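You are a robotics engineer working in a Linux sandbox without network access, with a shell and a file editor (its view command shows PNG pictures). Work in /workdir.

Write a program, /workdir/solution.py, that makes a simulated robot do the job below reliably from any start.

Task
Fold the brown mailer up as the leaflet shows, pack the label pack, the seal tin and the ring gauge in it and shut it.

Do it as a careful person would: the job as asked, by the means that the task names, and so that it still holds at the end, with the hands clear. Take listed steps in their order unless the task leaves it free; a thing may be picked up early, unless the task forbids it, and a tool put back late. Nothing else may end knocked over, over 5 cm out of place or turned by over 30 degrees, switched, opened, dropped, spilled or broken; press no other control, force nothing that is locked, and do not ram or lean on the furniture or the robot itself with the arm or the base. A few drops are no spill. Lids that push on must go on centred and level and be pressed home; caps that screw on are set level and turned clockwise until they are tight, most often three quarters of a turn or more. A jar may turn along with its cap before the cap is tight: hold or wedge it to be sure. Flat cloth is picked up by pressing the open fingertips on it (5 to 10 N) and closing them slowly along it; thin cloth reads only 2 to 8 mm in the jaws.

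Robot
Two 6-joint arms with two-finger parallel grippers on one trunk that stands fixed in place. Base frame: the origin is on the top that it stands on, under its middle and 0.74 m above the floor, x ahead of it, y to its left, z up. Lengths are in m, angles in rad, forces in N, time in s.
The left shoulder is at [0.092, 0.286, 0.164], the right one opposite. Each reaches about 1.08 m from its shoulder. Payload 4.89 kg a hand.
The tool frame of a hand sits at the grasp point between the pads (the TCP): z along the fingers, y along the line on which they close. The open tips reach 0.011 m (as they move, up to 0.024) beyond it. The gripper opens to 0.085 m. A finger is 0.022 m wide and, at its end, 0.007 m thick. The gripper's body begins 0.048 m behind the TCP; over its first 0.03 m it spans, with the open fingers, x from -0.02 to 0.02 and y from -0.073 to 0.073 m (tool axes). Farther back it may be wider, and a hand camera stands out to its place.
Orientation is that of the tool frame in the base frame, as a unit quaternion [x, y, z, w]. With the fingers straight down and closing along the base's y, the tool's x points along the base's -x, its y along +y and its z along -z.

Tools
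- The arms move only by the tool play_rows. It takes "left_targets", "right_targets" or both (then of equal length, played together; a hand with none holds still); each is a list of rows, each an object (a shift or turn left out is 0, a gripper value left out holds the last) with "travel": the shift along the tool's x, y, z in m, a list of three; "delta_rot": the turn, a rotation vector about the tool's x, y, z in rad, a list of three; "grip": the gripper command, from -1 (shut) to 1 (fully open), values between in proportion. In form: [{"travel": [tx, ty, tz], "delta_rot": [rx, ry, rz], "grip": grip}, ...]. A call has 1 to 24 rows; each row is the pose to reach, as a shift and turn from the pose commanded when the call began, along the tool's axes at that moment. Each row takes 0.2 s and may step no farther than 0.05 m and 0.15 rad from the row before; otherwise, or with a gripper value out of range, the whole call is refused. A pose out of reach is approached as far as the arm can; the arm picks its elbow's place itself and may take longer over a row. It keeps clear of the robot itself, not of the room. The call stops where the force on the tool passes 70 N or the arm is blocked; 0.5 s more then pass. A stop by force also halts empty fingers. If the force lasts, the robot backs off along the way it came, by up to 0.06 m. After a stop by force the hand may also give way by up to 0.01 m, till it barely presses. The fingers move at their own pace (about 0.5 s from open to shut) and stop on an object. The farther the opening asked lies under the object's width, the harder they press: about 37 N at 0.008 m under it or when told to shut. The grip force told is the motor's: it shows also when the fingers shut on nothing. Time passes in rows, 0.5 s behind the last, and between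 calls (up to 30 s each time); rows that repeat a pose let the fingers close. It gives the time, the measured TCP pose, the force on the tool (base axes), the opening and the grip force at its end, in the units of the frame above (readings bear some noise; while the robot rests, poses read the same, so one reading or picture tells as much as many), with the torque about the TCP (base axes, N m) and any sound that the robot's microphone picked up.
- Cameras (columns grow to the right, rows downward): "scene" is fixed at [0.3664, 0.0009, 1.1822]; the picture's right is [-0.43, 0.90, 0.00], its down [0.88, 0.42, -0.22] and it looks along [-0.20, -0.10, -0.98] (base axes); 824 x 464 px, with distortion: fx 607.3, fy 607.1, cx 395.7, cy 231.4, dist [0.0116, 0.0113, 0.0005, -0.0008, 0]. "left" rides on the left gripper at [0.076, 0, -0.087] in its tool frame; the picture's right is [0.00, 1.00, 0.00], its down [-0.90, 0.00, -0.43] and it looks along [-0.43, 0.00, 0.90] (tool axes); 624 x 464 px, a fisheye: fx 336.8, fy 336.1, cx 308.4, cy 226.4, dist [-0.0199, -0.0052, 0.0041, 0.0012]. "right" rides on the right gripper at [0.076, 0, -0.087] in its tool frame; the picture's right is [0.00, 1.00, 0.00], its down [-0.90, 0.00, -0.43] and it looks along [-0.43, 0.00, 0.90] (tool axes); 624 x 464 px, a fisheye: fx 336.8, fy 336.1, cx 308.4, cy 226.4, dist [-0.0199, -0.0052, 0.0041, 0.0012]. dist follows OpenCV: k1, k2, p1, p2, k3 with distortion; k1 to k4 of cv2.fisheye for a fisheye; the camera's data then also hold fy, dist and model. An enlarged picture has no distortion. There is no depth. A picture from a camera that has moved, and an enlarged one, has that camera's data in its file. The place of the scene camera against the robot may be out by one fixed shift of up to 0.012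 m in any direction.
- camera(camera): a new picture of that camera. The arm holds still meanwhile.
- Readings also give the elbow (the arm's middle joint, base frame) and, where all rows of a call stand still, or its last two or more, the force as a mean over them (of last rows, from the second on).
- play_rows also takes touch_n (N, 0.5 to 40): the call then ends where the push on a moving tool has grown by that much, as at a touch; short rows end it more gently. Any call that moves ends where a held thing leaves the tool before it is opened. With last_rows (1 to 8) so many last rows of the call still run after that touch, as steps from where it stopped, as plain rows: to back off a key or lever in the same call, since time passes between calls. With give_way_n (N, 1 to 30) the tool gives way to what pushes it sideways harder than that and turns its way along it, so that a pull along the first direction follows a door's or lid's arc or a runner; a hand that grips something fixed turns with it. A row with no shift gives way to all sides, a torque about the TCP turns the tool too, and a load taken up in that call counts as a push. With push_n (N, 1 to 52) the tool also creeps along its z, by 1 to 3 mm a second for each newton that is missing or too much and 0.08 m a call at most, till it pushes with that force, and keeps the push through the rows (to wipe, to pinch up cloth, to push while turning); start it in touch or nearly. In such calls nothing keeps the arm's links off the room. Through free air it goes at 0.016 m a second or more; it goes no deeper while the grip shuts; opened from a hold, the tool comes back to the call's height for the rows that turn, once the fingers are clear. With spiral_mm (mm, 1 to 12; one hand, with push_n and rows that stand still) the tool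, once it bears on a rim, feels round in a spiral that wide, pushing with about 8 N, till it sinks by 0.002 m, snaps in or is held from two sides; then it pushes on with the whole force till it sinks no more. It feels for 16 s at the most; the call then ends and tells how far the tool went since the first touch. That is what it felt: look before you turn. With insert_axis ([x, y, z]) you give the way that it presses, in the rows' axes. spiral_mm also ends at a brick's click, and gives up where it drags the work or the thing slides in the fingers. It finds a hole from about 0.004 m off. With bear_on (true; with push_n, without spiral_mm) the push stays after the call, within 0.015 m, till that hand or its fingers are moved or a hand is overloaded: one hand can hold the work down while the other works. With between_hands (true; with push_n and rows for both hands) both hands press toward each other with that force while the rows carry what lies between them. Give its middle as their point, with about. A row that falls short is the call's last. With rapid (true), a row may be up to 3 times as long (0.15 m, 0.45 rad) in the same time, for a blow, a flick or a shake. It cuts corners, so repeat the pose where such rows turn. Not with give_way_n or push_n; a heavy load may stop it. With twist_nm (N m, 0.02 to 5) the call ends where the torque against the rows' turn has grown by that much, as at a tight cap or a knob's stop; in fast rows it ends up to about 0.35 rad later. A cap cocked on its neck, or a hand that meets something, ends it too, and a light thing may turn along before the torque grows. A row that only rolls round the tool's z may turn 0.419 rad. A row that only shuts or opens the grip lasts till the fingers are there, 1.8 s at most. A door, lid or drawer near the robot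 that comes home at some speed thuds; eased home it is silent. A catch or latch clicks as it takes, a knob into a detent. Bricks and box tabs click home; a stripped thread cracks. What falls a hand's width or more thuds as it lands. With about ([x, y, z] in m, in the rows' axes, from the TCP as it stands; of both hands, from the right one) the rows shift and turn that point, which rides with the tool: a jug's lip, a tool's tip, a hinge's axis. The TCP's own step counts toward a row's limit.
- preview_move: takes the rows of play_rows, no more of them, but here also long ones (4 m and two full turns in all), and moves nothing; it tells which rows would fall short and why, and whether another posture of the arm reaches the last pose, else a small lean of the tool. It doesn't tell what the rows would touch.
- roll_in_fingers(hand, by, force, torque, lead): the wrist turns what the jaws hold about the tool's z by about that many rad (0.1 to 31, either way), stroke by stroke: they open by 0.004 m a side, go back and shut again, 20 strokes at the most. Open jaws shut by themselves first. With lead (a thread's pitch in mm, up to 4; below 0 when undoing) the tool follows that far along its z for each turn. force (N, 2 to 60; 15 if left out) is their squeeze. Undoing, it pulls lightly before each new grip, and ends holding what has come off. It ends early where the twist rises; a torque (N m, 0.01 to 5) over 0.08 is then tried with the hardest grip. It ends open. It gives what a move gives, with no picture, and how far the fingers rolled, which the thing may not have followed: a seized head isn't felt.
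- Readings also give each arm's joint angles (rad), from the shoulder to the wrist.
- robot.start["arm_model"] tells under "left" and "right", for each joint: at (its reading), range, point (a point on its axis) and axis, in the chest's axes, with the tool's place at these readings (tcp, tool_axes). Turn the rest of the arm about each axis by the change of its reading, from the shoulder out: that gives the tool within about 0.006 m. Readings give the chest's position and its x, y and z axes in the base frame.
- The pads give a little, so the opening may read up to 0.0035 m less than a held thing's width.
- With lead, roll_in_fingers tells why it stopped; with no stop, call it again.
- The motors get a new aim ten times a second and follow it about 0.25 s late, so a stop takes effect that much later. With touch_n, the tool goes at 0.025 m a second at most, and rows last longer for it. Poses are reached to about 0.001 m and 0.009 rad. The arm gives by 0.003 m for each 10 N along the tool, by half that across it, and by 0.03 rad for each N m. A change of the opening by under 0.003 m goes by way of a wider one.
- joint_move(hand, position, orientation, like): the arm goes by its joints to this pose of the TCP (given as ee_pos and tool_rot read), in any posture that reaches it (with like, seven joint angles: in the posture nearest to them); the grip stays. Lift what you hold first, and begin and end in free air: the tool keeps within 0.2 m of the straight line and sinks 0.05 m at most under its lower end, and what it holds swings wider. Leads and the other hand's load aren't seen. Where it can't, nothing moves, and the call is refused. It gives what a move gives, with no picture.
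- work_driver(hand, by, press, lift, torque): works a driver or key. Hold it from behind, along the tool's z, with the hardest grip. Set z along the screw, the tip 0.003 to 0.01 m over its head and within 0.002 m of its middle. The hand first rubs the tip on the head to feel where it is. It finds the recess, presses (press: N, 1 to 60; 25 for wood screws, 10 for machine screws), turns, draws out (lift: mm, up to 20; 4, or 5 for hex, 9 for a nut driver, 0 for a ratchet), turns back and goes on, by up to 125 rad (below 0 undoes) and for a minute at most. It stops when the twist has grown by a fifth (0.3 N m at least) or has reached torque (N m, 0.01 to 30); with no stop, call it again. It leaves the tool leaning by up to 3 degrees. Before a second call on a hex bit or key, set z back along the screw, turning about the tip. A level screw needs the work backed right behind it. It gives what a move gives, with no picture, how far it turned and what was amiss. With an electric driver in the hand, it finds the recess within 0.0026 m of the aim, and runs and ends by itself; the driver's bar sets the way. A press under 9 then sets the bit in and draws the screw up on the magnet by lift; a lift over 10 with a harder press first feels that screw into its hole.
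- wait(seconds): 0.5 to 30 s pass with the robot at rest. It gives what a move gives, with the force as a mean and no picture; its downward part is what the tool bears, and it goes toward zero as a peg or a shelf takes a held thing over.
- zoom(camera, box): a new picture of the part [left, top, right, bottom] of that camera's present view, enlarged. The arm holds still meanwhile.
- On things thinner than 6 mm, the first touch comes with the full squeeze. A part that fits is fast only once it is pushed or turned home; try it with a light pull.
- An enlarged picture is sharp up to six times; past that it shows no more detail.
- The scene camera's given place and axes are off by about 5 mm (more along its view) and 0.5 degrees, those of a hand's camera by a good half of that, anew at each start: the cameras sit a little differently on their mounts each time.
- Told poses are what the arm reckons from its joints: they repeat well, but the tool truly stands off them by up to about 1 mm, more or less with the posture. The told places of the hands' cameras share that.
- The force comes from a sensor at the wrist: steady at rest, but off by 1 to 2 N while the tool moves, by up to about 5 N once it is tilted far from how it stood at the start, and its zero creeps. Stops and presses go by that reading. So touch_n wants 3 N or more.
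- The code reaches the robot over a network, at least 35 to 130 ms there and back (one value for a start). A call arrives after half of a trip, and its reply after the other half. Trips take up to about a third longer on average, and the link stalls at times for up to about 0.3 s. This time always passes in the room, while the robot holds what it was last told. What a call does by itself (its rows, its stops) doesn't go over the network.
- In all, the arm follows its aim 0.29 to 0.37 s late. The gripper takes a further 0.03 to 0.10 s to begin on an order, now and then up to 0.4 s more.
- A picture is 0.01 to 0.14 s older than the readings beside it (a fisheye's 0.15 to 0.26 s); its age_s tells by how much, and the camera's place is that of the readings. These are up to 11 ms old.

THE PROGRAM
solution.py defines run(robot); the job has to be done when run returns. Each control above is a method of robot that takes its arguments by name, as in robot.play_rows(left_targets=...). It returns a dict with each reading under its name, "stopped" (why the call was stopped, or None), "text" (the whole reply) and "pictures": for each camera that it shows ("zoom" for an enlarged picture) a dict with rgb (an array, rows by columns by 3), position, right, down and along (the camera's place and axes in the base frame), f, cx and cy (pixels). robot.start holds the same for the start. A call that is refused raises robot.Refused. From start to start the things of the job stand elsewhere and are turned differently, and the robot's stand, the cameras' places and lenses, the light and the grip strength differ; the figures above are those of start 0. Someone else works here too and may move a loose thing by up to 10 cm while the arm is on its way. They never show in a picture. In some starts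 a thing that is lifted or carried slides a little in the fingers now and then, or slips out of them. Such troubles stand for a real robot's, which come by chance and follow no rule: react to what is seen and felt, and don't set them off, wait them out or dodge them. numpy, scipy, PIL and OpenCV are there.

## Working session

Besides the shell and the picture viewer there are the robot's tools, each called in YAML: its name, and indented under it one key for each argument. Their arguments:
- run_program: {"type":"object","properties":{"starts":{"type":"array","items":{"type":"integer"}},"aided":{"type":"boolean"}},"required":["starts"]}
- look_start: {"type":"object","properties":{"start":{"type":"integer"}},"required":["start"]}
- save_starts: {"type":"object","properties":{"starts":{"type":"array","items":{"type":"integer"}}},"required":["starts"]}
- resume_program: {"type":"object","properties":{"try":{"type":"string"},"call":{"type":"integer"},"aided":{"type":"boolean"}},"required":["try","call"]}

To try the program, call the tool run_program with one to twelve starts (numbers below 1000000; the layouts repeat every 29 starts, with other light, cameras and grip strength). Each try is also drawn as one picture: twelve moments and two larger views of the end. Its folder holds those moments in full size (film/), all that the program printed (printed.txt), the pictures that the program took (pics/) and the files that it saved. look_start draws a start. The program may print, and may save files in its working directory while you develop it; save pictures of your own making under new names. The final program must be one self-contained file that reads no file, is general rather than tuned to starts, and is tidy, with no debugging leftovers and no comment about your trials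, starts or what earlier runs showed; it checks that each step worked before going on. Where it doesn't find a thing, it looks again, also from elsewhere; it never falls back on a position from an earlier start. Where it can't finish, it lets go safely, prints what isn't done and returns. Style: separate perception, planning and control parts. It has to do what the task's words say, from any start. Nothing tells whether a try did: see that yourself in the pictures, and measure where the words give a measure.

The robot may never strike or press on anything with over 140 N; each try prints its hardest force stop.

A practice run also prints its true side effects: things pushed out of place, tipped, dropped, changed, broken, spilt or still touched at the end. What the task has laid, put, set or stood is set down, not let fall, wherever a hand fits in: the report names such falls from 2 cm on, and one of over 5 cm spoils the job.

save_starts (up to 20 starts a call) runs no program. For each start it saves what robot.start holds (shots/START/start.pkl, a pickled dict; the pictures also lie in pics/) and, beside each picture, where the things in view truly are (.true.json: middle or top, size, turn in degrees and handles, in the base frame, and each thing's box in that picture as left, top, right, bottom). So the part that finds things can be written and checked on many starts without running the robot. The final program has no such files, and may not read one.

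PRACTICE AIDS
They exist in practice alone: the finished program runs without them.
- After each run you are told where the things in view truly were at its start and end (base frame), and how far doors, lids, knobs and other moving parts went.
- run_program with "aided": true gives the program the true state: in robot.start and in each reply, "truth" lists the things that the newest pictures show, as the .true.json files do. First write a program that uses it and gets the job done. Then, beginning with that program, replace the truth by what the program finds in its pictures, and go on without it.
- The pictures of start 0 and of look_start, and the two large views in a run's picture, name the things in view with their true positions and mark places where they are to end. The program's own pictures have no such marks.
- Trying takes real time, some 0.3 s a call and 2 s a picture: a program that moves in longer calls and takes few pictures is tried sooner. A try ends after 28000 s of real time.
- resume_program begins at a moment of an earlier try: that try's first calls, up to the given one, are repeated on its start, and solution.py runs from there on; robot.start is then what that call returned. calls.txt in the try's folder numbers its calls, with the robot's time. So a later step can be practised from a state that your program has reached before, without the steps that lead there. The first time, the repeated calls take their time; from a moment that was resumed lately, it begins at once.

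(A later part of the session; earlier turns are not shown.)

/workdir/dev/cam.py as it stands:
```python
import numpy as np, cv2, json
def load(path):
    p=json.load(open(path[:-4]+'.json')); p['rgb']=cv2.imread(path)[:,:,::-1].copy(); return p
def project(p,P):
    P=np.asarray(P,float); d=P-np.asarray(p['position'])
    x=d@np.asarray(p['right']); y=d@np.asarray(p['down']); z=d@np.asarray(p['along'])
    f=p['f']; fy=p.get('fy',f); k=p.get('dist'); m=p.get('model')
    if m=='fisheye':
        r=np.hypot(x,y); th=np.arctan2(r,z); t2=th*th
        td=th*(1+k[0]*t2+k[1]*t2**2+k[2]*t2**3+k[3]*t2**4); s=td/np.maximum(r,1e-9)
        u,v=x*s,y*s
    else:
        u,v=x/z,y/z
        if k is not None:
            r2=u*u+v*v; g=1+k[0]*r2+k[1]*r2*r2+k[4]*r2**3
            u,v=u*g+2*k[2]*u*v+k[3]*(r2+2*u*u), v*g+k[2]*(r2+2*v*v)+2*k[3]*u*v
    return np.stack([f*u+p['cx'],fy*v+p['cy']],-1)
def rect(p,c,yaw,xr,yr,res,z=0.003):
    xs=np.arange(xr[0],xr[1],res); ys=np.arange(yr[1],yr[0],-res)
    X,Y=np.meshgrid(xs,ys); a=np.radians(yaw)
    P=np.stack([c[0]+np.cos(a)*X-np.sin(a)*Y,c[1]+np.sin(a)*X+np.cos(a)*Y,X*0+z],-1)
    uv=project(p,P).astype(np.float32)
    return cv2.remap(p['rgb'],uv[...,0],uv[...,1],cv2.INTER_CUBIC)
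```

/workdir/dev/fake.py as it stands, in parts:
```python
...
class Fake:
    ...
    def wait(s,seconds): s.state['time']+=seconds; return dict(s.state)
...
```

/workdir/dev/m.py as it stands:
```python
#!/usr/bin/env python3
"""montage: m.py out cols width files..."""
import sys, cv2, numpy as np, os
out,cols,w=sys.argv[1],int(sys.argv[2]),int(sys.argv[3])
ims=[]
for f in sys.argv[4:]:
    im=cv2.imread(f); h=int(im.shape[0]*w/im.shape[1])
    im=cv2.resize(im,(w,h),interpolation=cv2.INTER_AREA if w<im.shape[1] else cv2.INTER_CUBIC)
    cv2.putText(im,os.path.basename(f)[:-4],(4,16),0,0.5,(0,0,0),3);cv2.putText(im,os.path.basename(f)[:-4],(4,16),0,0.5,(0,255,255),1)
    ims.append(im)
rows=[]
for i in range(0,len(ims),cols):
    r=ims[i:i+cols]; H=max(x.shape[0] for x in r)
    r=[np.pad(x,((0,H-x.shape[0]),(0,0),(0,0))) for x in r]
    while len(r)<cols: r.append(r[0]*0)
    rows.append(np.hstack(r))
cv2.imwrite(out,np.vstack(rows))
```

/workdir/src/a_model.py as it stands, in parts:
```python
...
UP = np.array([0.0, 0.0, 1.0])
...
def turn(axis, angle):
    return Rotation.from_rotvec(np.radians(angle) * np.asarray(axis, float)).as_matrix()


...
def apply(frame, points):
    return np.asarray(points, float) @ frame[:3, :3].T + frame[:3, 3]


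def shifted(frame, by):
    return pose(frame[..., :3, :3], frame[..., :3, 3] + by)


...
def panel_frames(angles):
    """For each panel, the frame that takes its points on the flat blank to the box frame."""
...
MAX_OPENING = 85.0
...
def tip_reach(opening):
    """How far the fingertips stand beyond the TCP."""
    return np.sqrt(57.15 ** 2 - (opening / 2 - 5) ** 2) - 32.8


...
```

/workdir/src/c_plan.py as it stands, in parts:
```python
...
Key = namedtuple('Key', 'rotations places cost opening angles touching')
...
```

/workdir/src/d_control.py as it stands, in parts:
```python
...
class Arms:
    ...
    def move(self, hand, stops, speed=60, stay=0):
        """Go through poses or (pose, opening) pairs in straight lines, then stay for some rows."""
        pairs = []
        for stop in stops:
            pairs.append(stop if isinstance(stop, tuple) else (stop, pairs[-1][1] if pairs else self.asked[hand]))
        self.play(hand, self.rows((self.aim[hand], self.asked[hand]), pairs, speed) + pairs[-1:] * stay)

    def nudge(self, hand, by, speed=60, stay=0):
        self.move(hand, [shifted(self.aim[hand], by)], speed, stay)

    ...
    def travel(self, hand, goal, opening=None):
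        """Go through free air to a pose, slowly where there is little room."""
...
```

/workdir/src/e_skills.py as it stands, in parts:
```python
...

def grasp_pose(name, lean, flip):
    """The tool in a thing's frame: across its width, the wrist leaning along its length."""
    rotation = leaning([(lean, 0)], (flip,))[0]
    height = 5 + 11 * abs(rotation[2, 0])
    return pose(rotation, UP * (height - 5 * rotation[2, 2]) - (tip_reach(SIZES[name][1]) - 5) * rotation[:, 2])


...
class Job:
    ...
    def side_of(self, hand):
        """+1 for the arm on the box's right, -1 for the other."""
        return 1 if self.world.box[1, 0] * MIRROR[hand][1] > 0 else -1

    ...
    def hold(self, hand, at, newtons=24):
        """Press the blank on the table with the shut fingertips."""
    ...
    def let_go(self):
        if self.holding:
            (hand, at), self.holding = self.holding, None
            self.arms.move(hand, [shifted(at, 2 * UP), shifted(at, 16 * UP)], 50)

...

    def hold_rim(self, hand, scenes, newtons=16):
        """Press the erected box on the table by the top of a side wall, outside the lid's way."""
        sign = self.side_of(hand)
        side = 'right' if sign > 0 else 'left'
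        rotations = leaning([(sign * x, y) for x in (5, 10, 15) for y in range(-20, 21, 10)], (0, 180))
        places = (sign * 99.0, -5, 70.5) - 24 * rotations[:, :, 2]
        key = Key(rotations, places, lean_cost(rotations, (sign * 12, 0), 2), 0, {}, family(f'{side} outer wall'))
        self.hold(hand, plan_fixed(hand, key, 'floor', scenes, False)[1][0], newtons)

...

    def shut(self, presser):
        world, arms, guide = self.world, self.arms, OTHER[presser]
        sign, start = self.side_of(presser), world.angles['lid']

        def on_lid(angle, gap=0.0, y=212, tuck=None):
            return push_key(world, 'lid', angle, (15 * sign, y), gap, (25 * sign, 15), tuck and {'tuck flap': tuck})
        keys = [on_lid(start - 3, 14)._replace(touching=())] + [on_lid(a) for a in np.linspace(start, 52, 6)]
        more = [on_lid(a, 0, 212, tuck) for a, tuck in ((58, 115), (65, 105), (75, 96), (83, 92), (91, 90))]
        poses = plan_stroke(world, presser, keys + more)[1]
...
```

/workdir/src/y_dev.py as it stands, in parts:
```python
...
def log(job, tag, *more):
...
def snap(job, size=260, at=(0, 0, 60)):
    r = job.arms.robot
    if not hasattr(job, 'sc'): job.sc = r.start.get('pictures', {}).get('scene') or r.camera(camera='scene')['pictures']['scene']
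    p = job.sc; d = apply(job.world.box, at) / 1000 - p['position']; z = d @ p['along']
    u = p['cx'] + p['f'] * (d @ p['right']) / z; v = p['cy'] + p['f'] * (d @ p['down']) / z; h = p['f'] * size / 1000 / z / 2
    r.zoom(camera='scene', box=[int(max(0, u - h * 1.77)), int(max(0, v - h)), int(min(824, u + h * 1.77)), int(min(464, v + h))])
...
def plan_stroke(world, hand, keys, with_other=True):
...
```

View /tmp/a.png

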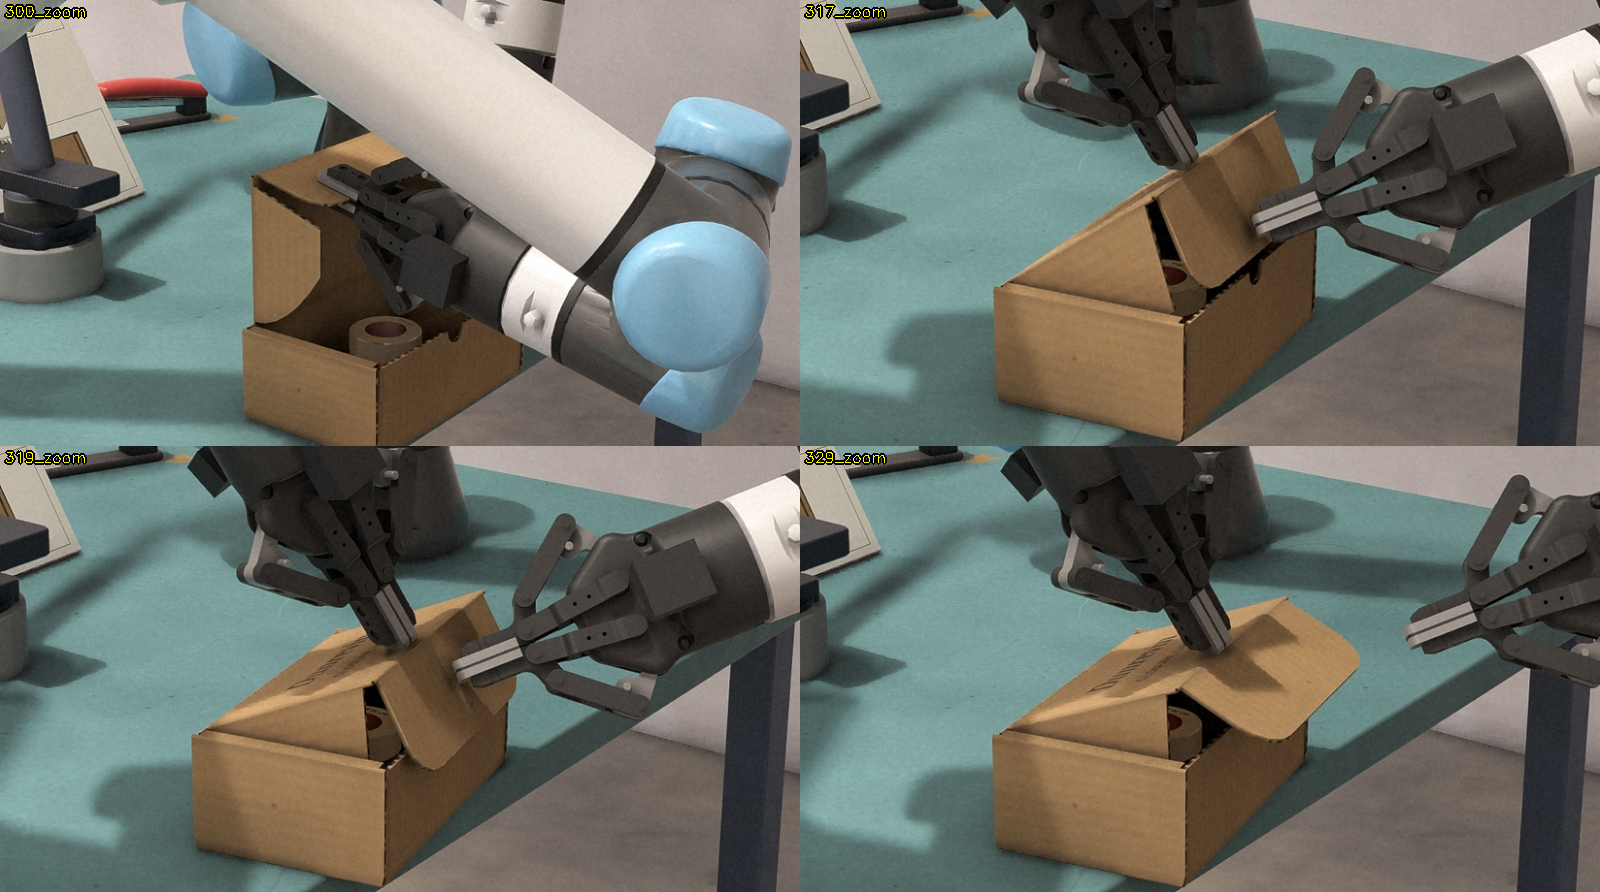

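```bash
cd /workdir
python3 - <<'E'
s=open('src/e_skills.py').read()
s=s.replace('''def grasp_pose(''','''def shut_keys(world, across):
    """The open fingers astride the lid's front edge: the rear one brings the lid down, and the front one
    folds the tuck flap in, so that it enters behind the front wall."""
    def key(lid, tuck, on_lid, on_tuck=None, lean=0, opening=MAX_OPENING, gap=0):
        angles = {'lid': lid, 'tuck flap': tuck}
        frames = panel_frames({**world.angles, **angles})
        rear = apply(frames['lid'], (across, 233 - on_lid, -gap))
        span = opening * turn((1, 0, 0), -lean) @ (0, -1, 0)
        if on_tuck:
            span = apply(frames['tuck flap'], (across, 233 + on_tuck, 0)) - rear
        opening = np.linalg.norm(span)
        y, x = span / opening, np.array([1.0, 0, 0])
        rotations = np.array([turn(y, tilt) @ np.column_stack([x * flip, y * flip, np.cross(x, y)])
                              for tilt in range(-25, 26, 5) for flip in (1, -1)])
        z = rotations[:, :, 2]
        places = rear + span / 2 - tip_reach(opening) * z - 11 * abs(z[:, :1]) * np.cross(x, y)
        return Key(rotations, places, 12 * z[:, 0] ** 2, opening, angles, ('lid', 'tuck flap'))
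    start, rest = world.angles['lid'], world.angles['tuck flap']
    return ([key(start, rest, 22, lean=25, gap=9)]
            + [key(lid, rest, on_lid, lean=lean) for lid, on_lid, lean in (
                (start, 22, 25), (12, 22, 25), (24, 24, 25), (36, 30, 20), (50, 38, 12))]
            + [key(lid, tuck, 38, on_tuck) for lid, tuck, on_tuck in (
                (50, rest, 42), (50, 78, 41), (50, 94, 40), (50, 108, 38), (50, 124, 36), (57, 123, 35),
                (64, 118, 32), (68, 114, 30))]
            + [key(lid, tuck, 36, lean=lean, opening=opening) for lid, tuck, lean, opening in (
                (69, 101, -17, 50), (72, 98, -3, 66), (80, 93, 0, 70), (87, 90, 0, 70), (93, 90, 0, 70))])


def grasp_pose(''',1)
a=s.index("    def shut(")
s=s[:a]+'''    def shut(self, hand):
        world, arms = self.world, self.arms
        keys = shut_keys(world, -15 * self.side_of(hand))
        poses = plan_stroke(world, hand, keys)[1]
        arms.travel(hand, shifted(poses[0], -35 * poses[0][:3, 2]), MAX_OPENING)
        for k, (at, key) in enumerate(zip(poses, keys)):
            arms.move(hand, [(at, key.opening)], 35, stay=1); self.log('step', key.angles['lid'], round(key.angles['tuck flap']))
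            if k in (10, 13): snap(self, 260)
        arms.wait(15); self.log('held')
        arms.nudge(hand, 40 * UP, 40, stay=2); self.log('off')
        self.let_go()
        arms.wait(20); self.log('later')
        arms.wait(30); self.log('later'); snap(self, 260)
'''
s=s.replace("def hold_rim(self, hand, scenes, newtons=16)","def hold_rim(self, hand, scenes, newtons=26)")
open('src/e_skills.py','w').write(s)
E
dev/R 035 tuck dev/r1.py; dev/F 6 2>&1 | tail -22
```

```text
call 238
==  tuck 238
  fixed left floor 0.5 (15,0|0) [99. -5. 70.]
  fixed right tuck flap 0.5 (0,1|0) [-40.  58. 207.]
==  shut 250
  plan right 20.8 (-5,25|-179) (-5,20|-179) (-10,12|-179) (-10,8|-179) (-10,-1|180) (-10,-9|179) (-5,-14|179) (-5,-20|179) (-5,-25|179) (-5,-26|179) (-10,-25|178) (-10,-17|179) (-10,-3|180) (-10,0|180)
cpu 1.0
```

resume_program:
  try: "runs/035_start6"
  call: 238
  aided: true

```text
start 6: the program ran to its end; ended at 593 s after 1 calls; force stops 1, the hardest at 75 N; side effects: seal tin was dropped, not set down; seal tin was let fall 9 cm into its place; picture: runs/036_start6/film.png
truly, at the start (base frame, m): brown mailer middle [0.318, -0.011, 0.002], turned 90.0 degrees; label pack middle [0.184, -0.286, 0.008], turned 92.0 degrees; brown mailer inside top [0.314, -0.011, 0.003], turned 90.0 degrees; seal tin middle [0.226, 0.336, 0.008], turned 178.0 degrees; ring gauge middle [0.229, 0.253, 0.008], turned -176.0 degrees; brown mailer left front ear middle [0.406, -0.127, 0.002], turned to -0.0 degrees (shut 90.0, open 0.0); brown mailer front wall middle [0.408, -0.012, 0.002], turned to -0.0 degrees (shut 90.0, open 0.0); brown mailer left wall top middle [0.317, -0.175, 0.002], turned to 0.0 degrees (shut 90.0, open 0.0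); brown mailer left outer wall middle [0.317, -0.138, 0.002], turned to -0.0 degrees (shut 90.0, open 0.0); brown mailer left inner wall middle [0.317, -0.211, 0.002], turned to 0.0 degrees (shut 90.0, open 0.0); brown mailer right front ear middle [0.408, 0.103, 0.002], turned to -0.0 degrees (shut 90.0, open 0.0); brown mailer right inner wall middle [0.32, 0.189, 0.002], turned to 0.0 degrees (shut 90.0, open 0.0); brown mailer left back ear middle [0.229, -0.126, 0.002], turned to 0.0 degrees (shut 90.0, open 0.0); brown mailer right wall top middle [0.319, 0.153, 0.002], turned to 0.0 degrees (shut 90.0, open 0.0); brown mailer right outer wall middle [0.319, 0.116, 0.002], turned to -0.0 degrees (shut 90.0, open 0.0); brown mailer back wall middle [0.228, -0.01, 0.002], turned to -0.0 degrees (shut 90.0, open 0.0)
truly, at the end (base frame, m): brown mailer middle [0.376, -0.117, 0.002], turned 90.0 degrees; label pack middle [0.379, -0.119, 0.011], turned 3.0 degrees; brown mailer inside top [0.372, -0.117, 0.003], turned 90.0 degrees; seal tin middle [0.377, -0.122, 0.027], turned 173.0 degrees; ring gauge middle [0.229, 0.253, 0.008], turned -176.0 degrees; brown mailer right lid wing middle [0.318, -0.01, 0.124], turned to 0.3 degrees (shut 90.0, open 0.0); brown mailer right wall top middle [0.375, -0.026, 0.068], turned to 92.9 degrees (shut 90.0, open 0.0); brown mailer right outer wall middle [0.375, -0.023, 0.035], turned to 89.6 degrees (shut 90.0, open 0.0); brown mailer right inner wall middle [0.375, -0.03, 0.035], turned to 86.4 degrees (shut 90.0, open 0.0); brown mailer right front ear middle [0.407, -0.026, 0.034], turned to 89.5 degrees (shut 90.0, open 0.0); brown mailer lid middle [0.319, -0.117, 0.124], turned to -1.2 degrees (shut 90.0, open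 0.0); brown mailer tuck flap middle [0.318, -0.117, 0.208], turned to 0.7 degrees (shut 90.0, open 0.0); brown mailer front wall middle [0.433, -0.116, 0.035], turned to 89.3 degrees (shut 90.0, open 0.0); brown mailer back wall middle [0.319, -0.117, 0.035], turned to 90.4 degrees (shut 90.0, open 0.0); brown mailer left lid wing middle [0.32, -0.224, 0.123], turned to 0.9 degrees (shut 90.0, open 0.0); brown mailer left wall top middle [0.376, -0.207, 0.069], turned to 84.2 degrees (shut 90.0, open 0.0)
truly, parts that move: brown mailer left front ear turns from 90 (shut) to 0 (open) degrees: -0 at the start, -0 to 90 on the way, 89.5 at the end; brown mailer front wall turns from 90 (shut) to 0 (open) degrees: -0 at the start, -0 to 89.4 on the way, 89.3 at the end; brown mailer left wall top turns from 90 (shut) to 0 (open) degrees: 0 at the start, 0 to 99.1 on the way, 84.2 at the end; brown mailer left outer wall turns from 90 (shut) to 0 (open) degrees: -0 at the start, -0 to 90.4 on the way, 89.6 at the end; brown mailer left inner wall turns from 90 (shut) to 0 (open) degrees: 0 at the start, 0 to 110 on the way, 95.2 at the end; brown mailer right front ear turns from 90 (shut) to 0 (open) degrees: -0 at the start, -0 to 90.1 on the way, 89.5 at the end; brown mailer right inner wall turns from 90 (shut) to 0 (open) degrees: 0 at the start, 0 to 98.1 on the way, 86.4 at the end; brown mailer left back ear turns from 90 (shut) to 0 (open) degrees: 0 at the start, 0 to 90 on the way, 89.5 at the end
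==  tuck 238
FAILED the left arm fell short of its way
1 593s end F [0,1,0] [0,1,0] fw=89 bw=90 lfe=90 lbe=90 low=90 lwt=84 liw=95 rfe=90 rbe=90 row=90 rwt=93 riw=86 box [-107   -3    2] 0 0
```

```bash
cd /workdir
sed -e "/('pack2'/d" -e "/('pack3'/d" -e "s/('pack1', .*/('pack1', lambda j: j.park('right')),/" dev/r1.py > dev/r3.py; dev/R 035 pack1 dev/r3.py; dev/F 6 2>&1 | tail -12
```

```text
call 168
==  wing1 169
  fixed left tuck flap 0.0 (0,-2|0) [ 30.  52. 207.]
  plan right 20.6 (-20,10|60) (-20,0|60) (-20,-10|60)
==  wing2 179
  fixed right tuck flap 0.8 (-10,-2|0) [-45.  52. 207.]
  plan left 21.6 (20,10|120) (20,0|120) (20,-10|120)
==  tuck 190
  fixed left floor 0.6 (15,0|180) [99. -5. 70.]
  fixed right tuck flap 0.5 (0,-2|0) [-40.  52. 207.]
==  shut 202
  plan right 70.0 (-15,24|-177) (-21,24|-176) (-26,23|-174) (-25,19|-176) (-25,11|-177) (-25,7|-178) (-25,-1|180) (-20,-9|178) (-20,-14|177) (-20,-19|176) (-21,-24|176) (-16,-25|177) (-15,-17|178) (-20,-3|179) (-25,0|180)
cpu 13.4
```

resume_program:
  try: "runs/035_start6"
  call: 168
  aided: true

```text
start 6: the program ran to its end; ended at 629 s after 69 calls; force stops 0; side effects: none; picture: runs/037_start6/film.png
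truly, at the start (base frame, m): brown mailer middle [0.318, -0.011, 0.002], turned 90.0 degrees; label pack middle [0.184, -0.286, 0.008], turned 92.0 degrees; brown mailer inside top [0.314, -0.011, 0.003], turned 90.0 degrees; seal tin middle [0.226, 0.336, 0.008], turned 178.0 degrees; ring gauge middle [0.229, 0.253, 0.008], turned -176.0 degrees; brown mailer left front ear middle [0.406, -0.127, 0.002], turned to -0.0 degrees (shut 90.0, open 0.0); brown mailer front wall middle [0.408, -0.012, 0.002], turned to -0.0 degrees (shut 90.0, open 0.0); brown mailer left wall top middle [0.317, -0.175, 0.002], turned to 0.0 degrees (shut 90.0, open 0.0); brown mailer left outer wall middle [0.317, -0.138, 0.002], turned to -0.0 degrees (shut 90.0, open 0.0); brown mailer left inner wall middle [0.317, -0.211, 0.002], turned to 0.0 degrees (shut 90.0, open 0.0); brown mailer right front ear middle [0.408, 0.103, 0.002], turned to -0.0 degrees (shut 90.0, open 0.0); brown mailer right inner wall middle [0.32, 0.189, 0.002], turned to 0.0 degrees (shut 90.0, open 0.0); brown mailer left back ear middle [0.229, -0.126, 0.002], turned to 0.0 degrees (shut 90.0, open 0.0); brown mailer right wall top middle [0.319, 0.153, 0.002], turned to 0.0 degrees (shut 90.0, open 0.0); brown mailer right outer wall middle [0.319, 0.116, 0.002], turned to -0.0 degrees (shut 90.0, open 0.0); brown mailer back wall middle [0.228, -0.01, 0.002], turned to -0.0 degrees (shut 90.0, open 0.0)
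truly, at the end (base frame, m): brown mailer middle [0.372, -0.009, 0.002], turned 91.0 degrees; label pack middle [0.184, -0.286, 0.008], turned 92.0 degrees; brown mailer inside top [0.368, -0.009, 0.003], turned 91.0 degrees; seal tin middle [0.226, 0.336, 0.008], turned 178.0 degrees; ring gauge middle [0.229, 0.253, 0.008], turned -176.0 degrees; brown mailer right wall top middle [0.37, 0.081, 0.069], turned to 81.8 degrees (shut 90.0, open 0.0); brown mailer right lid wing middle [0.369, 0.073, 0.042], turned to 90.8 degrees (shut 90.0, open 0.0); brown mailer right outer wall middle [0.37, 0.085, 0.035], turned to 89.6 degrees (shut 90.0, open 0.0); brown mailer right inner wall middle [0.37, 0.077, 0.037], turned to 97.6 degrees (shut 90.0, open 0.0); brown mailer lid middle [0.372, -0.009, 0.067], turned to 90.8 degrees (shut 90.0, open 0.0); brown mailer right front ear middle [0.402, 0.082, 0.034], turned to 89.5 degrees (shut 90.0, open 0.0); brown mailer tuck flap middle [0.426, -0.008, 0.035], turned to 88.8 degrees (shut 90.0, open 0.0); brown mailer front wall middle [0.429, -0.008, 0.035], turned to 89.2 degrees (shut 90.0, open 0.0); brown mailer left wall top middle [0.374, -0.099, 0.069], turned to 84.2 degrees (shut 90.0, open 0.0); brown mailer left lid wing middle [0.373, -0.091, 0.042], turned to 90.2 degrees (shut 90.0, open 0.0); brown mailer left front ear middle [0.406, -0.098, 0.034], turned to 89.5 degrees (shut 90.0, open 0.0)
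truly, parts that move: brown mailer left front ear turns from 90 (shut) to 0 (open) degrees: -0 at the start, -0 to 90 on the way, 89.5 at the end; brown mailer front wall turns from 90 (shut) to 0 (open) degrees: -0 at the start, -0 to 89.4 on the way, 89.2 at the end; brown mailer left wall top turns from 90 (shut) to 0 (open) degrees: 0 at the start, 0 to 99.1 on the way, 84.2 at the end; brown mailer left outer wall turns from 90 (shut) to 0 (open) degrees: -0 at the start, -0 to 90.4 on the way, 89.6 at the end; brown mailer left inner wall turns from 90 (shut) to 0 (open) degrees: 0 at the start, 0 to 110 on the way, 95.2 at the end; brown mailer right front ear turns from 90 (shut) to 0 (open) degrees: -0 at the start, -0 to 90.1 on the way, 89.5 at the end; brown mailer right inner wall turns from 90 (shut) to 0 (open) degrees: 0 at the start, 0 to 98.1 on the way, 97.6 at the end; brown mailer left back ear turns from 90 (shut) to 0 (open) degrees: 0 at the start, 0 to 90 on the way, 89.5 at the end
==  pack1 168
==  wing1 169
4 412s pinch 2.9 F [0,0,0] [0,1,0] fw=89 bw=90 lfe=90 lbe=90 low=90 lwt=84 liw=95 rfe=90 rbe=90 row=90 rwt=81 riw=98
7 435s over F [1,1,0] [-2,0,-1] llw=152 box [ 0 -2  2] 0 0
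8 437s rest F [0,0,0] [0,1,0] llw=90
==  wing2 179
14 450s pinch 3.1 F [0,0,0] [-1,0,0] 
18 475s over F [1,-1,0] [-2,2,0] tf=2 rlw=153
19 477s rest F [-1,1,0] [-1,1,0] rlw=91
==  tuck 190
30 499s pinch 2.9 F [0,4,25] [0,1,0] 
32 512s tucked F [0,2,25] [-5,-4,2] lid=2 tf=103
37 517s rest F [-2,2,25] [-2,-2,-1] bw=89 tf=74
==  shut 205
41 532s step 2.3 74 F [-1,1,25] [0,2,1] 
42 533s step 2.3 74 F [-1,1,25] [0,2,0] 
43 534s step 12 74 F [0,1,25] [0,3,1] lid=9 tf=65
44 536s step 24 74 F [-1,1,25] [-1,4,3] bw=91 lid=18 tf=61
45 538s step 36 74 F [-2,1,25] [1,4,3] lid=30 box [ 0 -2  2] 1 0
46 539s step 50 74 F [-2,1,25] [0,3,3] lid=44 box [ 0 -2  2] 1 0
47 540s step 50 74 F [-2,0,25] [-1,1,2] lid=47 tf=77 box [ 0 -3  2] 2 0
48 542s step 50 78 F [-2,0,25] [-1,0,2] tf=82 box [ 0 -3  2] 2 0
49 543s step 50 94 F [-3,1,25] [1,-1,2] tf=98 box [ 0 -3  2] 2 0
50 545s step 50 108 F [-2,1,25] [-1,-1,2] lid=44 tf=112 box [ 0 -3  2] 2 0
  # 51 play_rows stopped in row 2 (right hand): the held thing left the tool; the commanded pose is now the measured one
53 548s step 50 124 F [-3,0,28] [-2,-1,3] tf=125 box [ 0 -2  2] 2 0
55 550s step 57 123 F [-1,2,28] [-3,-1,4] lid=51 box [ 0 -2  2] 2 0
56 551s step 64 118 F [-3,1,28] [-2,1,3] lid=58 tf=122 box [ 0 -2  2] 2 0
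57 553s step 68 114 F [-2,1,28] [-2,0,3] lid=63 box [ 0 -2  2] 2 0
59 554s step 69 101 F [-2,2,28] [-1,3,1] tf=105 box [ 0 -3  2] 2 0
60 555s step 72 98 F [-2,1,28] [0,3,2] lid=67 box [ 0 -3  2] 2 0
61 557s step 80 93 F [-2,1,28] [-2,2,3] lid=76 tf=101 box [ 0 -4  2] 2 0
62 558s step 87 90 F [-2,1,28] [0,0,3] lid=84 tf=96 box [ 0 -4  2] 2 0
63 559s step 93 90 F [-2,1,28] [-1,0,3] lid=91 tf=89 box [ 0 -4  2] 2 0
64 575s held F [-1,1,28] [0,1,2]  box [ 0 -3  2] 2 0
65 577s off F [0,1,28] [-1,1,0]  box [ 0 -3  2] 2 0
67 599s later F [0,0,0] [0,2,0]  box [ 0 -3  2] 2 0
68 629s later F [0,0,0] [0,2,0]  box [ 0 -3  2] 2 0
69 629s end F [0,0,0] [0,2,0]  box [ 0 -3  2] 2 0
```

```bash
cd /workdir
mkdir -p bak && cp -r src bak/src_037; dev/m.py /tmp/a.png 3 530 $(ls runs/037_start6/pics/*zoom.png | tail -3)
```

```text
(no output)
```

View /tmp/a.png

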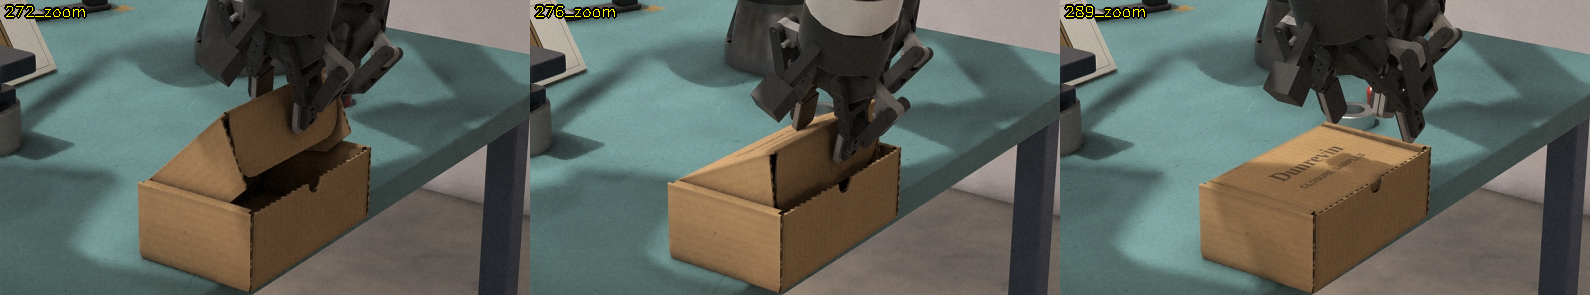

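```bash
cd /workdir && cat dev/overview.py dev/maps.py; python3 - <<'E'
import json,pickle,numpy as np
for s in range(29):
    T={}
    for c in('scene','left','right'):
        for t in json.load(open(f'shots/{s}/pics/000_{c}.true.json'))['things']: T[t['name']]=t
    f=lambda n:(tuple(int(round(v*1000)) for v in T[n]['centre'][:2])+(int(T[n]['yaw']),)) if n in T else None
    p=json.load(open(f'shots/{s}/pics/000_scene.json'))
    print(s,f('brown mailer'),f('label pack'),f('seal tin') and f('seal tin')[:2],f('ring gauge') and f('ring gauge')[:2],[n for n in T if not n.startswith('brown') and n not in('label pack','seal tin','ring gauge')],'cam',np.round(p['position'],2),round(p['f']))
E
```

```text
import pickle, json, numpy as np, cv2
ims=[]
for s in range(29):
    d=pickle.load(open(f'shots/{s}/start.pkl','rb'))
    p=d['pictures']['scene']
    t=json.load(open(f'shots/{s}/pics/000_scene.true.json'))
    print(s,'cam',np.round(p['position'],2),'along',np.round(p['along'],2),'f',p['f'],p['rgb'].shape, p['model'],'L',np.round(d['left_ee_pos'],2),'R',np.round(d['right_ee_pos'],2),'chest',d['chest position'])
    for th in t['things']:
        if th['name'] in('brown mailer','label pack','seal tin','ring gauge','brown mailer inside'):
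            print('    ',th['name'],th.get('centre',th.get('top')),th['size'],th['yaw'])
    im=cv2.resize(p['rgb'][:,:,::-1],(660,372))
    cv2.putText(im,str(s),(5,25),0,1,(0,0,255),2)
    ims.append(im)
ims.append(ims[0]*0)
for k in range(0,30,6):
    g=np.vstack([np.hstack(ims[k+i*2:k+i*2+2]) for i in range(3)])
    cv2.imwrite(f'view/ov{k//6}.png',g)
import sys,pickle; sys.path.insert(0,'dev')
from cam import *
ims=[]
for s in range(29):
    d=pickle.load(open(f'shots/{s}/start.pkl','rb')); p=d['pictures']['scene']
    im=rect(p,[0,0],90,(-0.7,0.7),(-0.6,0.3),0.0044,0)[:,:,::-1].copy()
    px=lambda x,y:(int((y+0.7)/0.0044),int((x+0.3)/0.0044))
    for x in(0,.2,.3,.4,.5): cv2.line(im,px(x,-.7),px(x,-.6),(0,255,255),1); cv2.line(im,px(x,-.015),px(x,.015),(0,255,255),1)
    for c,r in(((0,0),.05),((.06,.42),.075),((.06,-.42),.075)): cv2.circle(im,px(*c),int(r/.0044),(0,0,255),1)
    cv2.putText(im,str(s),(3,16),0,.6,(0,0,255),2); ims.append(im)
ims.append(ims[0]*0)
cv2.imwrite('view/a.png',np.vstack([np.hstack(ims[i:i+5]) for i in range(0,30,5)]))
0 (198, -28, 64) (263, -337, -101) (245, 311) (6, 213) [] cam [0.37 0.   1.18] 607
1 (286, 8, 74) (164, -298, 124) (198, 317) (98, 297) [] cam [ 0.62 -0.65  0.51] 590
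2 (193, 69, 92) (33, -194, 70) (314, 359) (73, 237) [] cam [ 0.93 -0.39  0.45] 633
3 (247, 50, 108) None (40, 196) (232, 312) [] cam [ 0.41 -1.97  1.09] 633
4 (317, 65, 86) (101, -305, -175) (58, 256) (295, 348) [] cam [ 0.28 -0.1   1.06] 556
5 (254, 73, 124) (186, -335, 70) (290, 308) (-1, 285) [] cam [1.21 0.69 0.66] 633
6 (318, -11, 90) (184, -286, 92) (226, 336) (229, 253) [] cam [ 1.01 -0.92  0.5 ] 633
7 (269, -115, 72) (314, -425, 161) (257, 149) (169, 278) [] cam [0.89 0.55 0.36] 633
8 (172, 20, 122) (164, -237, 44) (233, 259) (275, 440) [] cam [ 0.26 -0.04  1.08] 411
9 (288, -131, 99) (243, -578, -124) (103, 82) (196, 180) [] cam [0.73 0.55 0.34] 633
10 (171, -48, 113) (216, -361, 118) (217, 239) (293, 354) [] cam [ 0.81 -0.67  0.54] 633
11 (299, 96, 100) (91, -224, -112) (331, 399) (165, 331) [] cam [ 0.75 -0.58  0.34] 633
12 (260, -38, 68) (249, -396, -112) (252, 313) (3, 239) [] cam [ 0.36 -0.07  1.05] 519
13 (287, -54, 78) (274, -444, -46) (55, 271) (196, 251) [] cam [ 0.43 -0.18  1.06] 498
14 (146, 78, -95) (260, 385, -99) (250, -303) (281, -157) ['leaflet', 'bundle of envelopes', 'stapler arm'] cam [-0.06  0.13  0.98] 427
15 (229, 24, 101) (126, -266, -155) (172, 361) None [] cam [ 0.12 -1.2   0.4 ] 633
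16 (331, -148, 81) (180, -611, -157) (328, 189) (150, 80) [] cam [0.68 0.85 0.67] 633
17 (215, 23, 119) (163, -274, -156) (267, 246) (80, 296) [] cam [ 1.04 -0.47  0.46] 633
18 (241, 39, 115) (219, -343, -34) (226, 381) (349, 270) [] cam [ 0.35 -0.03  1.17] 633
19 (160, 14, 96) (323, -375, -49) (34, 225) (290, 333) [] cam [0.37 0.02 1.14] 398
20 (70, -179, 112) (152, -615, -109) (58, 228) (63, 136) [] cam [0.51 0.58 0.49] 603
21 (278, -13, 67) (258, -383, 117) (241, 363) (155, 237) [] cam [0.84 0.67 0.34] 633
22 (194, -115, 106) (197, -435, -141) (206, 215) (26, 229) [] cam [0.71 0.65 0.5 ] 633
23 (194, 63, 119) (364, -266, 42) (370, 332) (228, 267) [] cam [0.57 0.22 1.07] 491
24 (171, 260, 85) (111, -127, -70) (157, 612) (299, 478) [] cam [ 0.74 -0.52  0.31] 633
25 (251, -17, 69) (251, -439, 82) (168, 269) (259, 265) [] cam [ 0.96 -0.74  0.4 ] 633
26 (212, -58, 122) (380, -529, -85) (147, 220) (239, 208) [] cam [ 0.7  -0.28  1.4 ] 550
27 (238, -62, 64) (257, -312, 154) (176, 236) (26, 187) [] cam [0.93 0.5  0.33] 633
28 (214, -100, 66) (265, -382, 153) (236, 242) (-5, 223) [] cam [ 1.29 -0.61  0.5 ] 633
```

```bash
cd /workdir && python3 dev/maps.py && python3 -c "
import cv2;print(cv2.imread('view/a.png').shape)"
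```

```text
(1230, 1595, 3)
```

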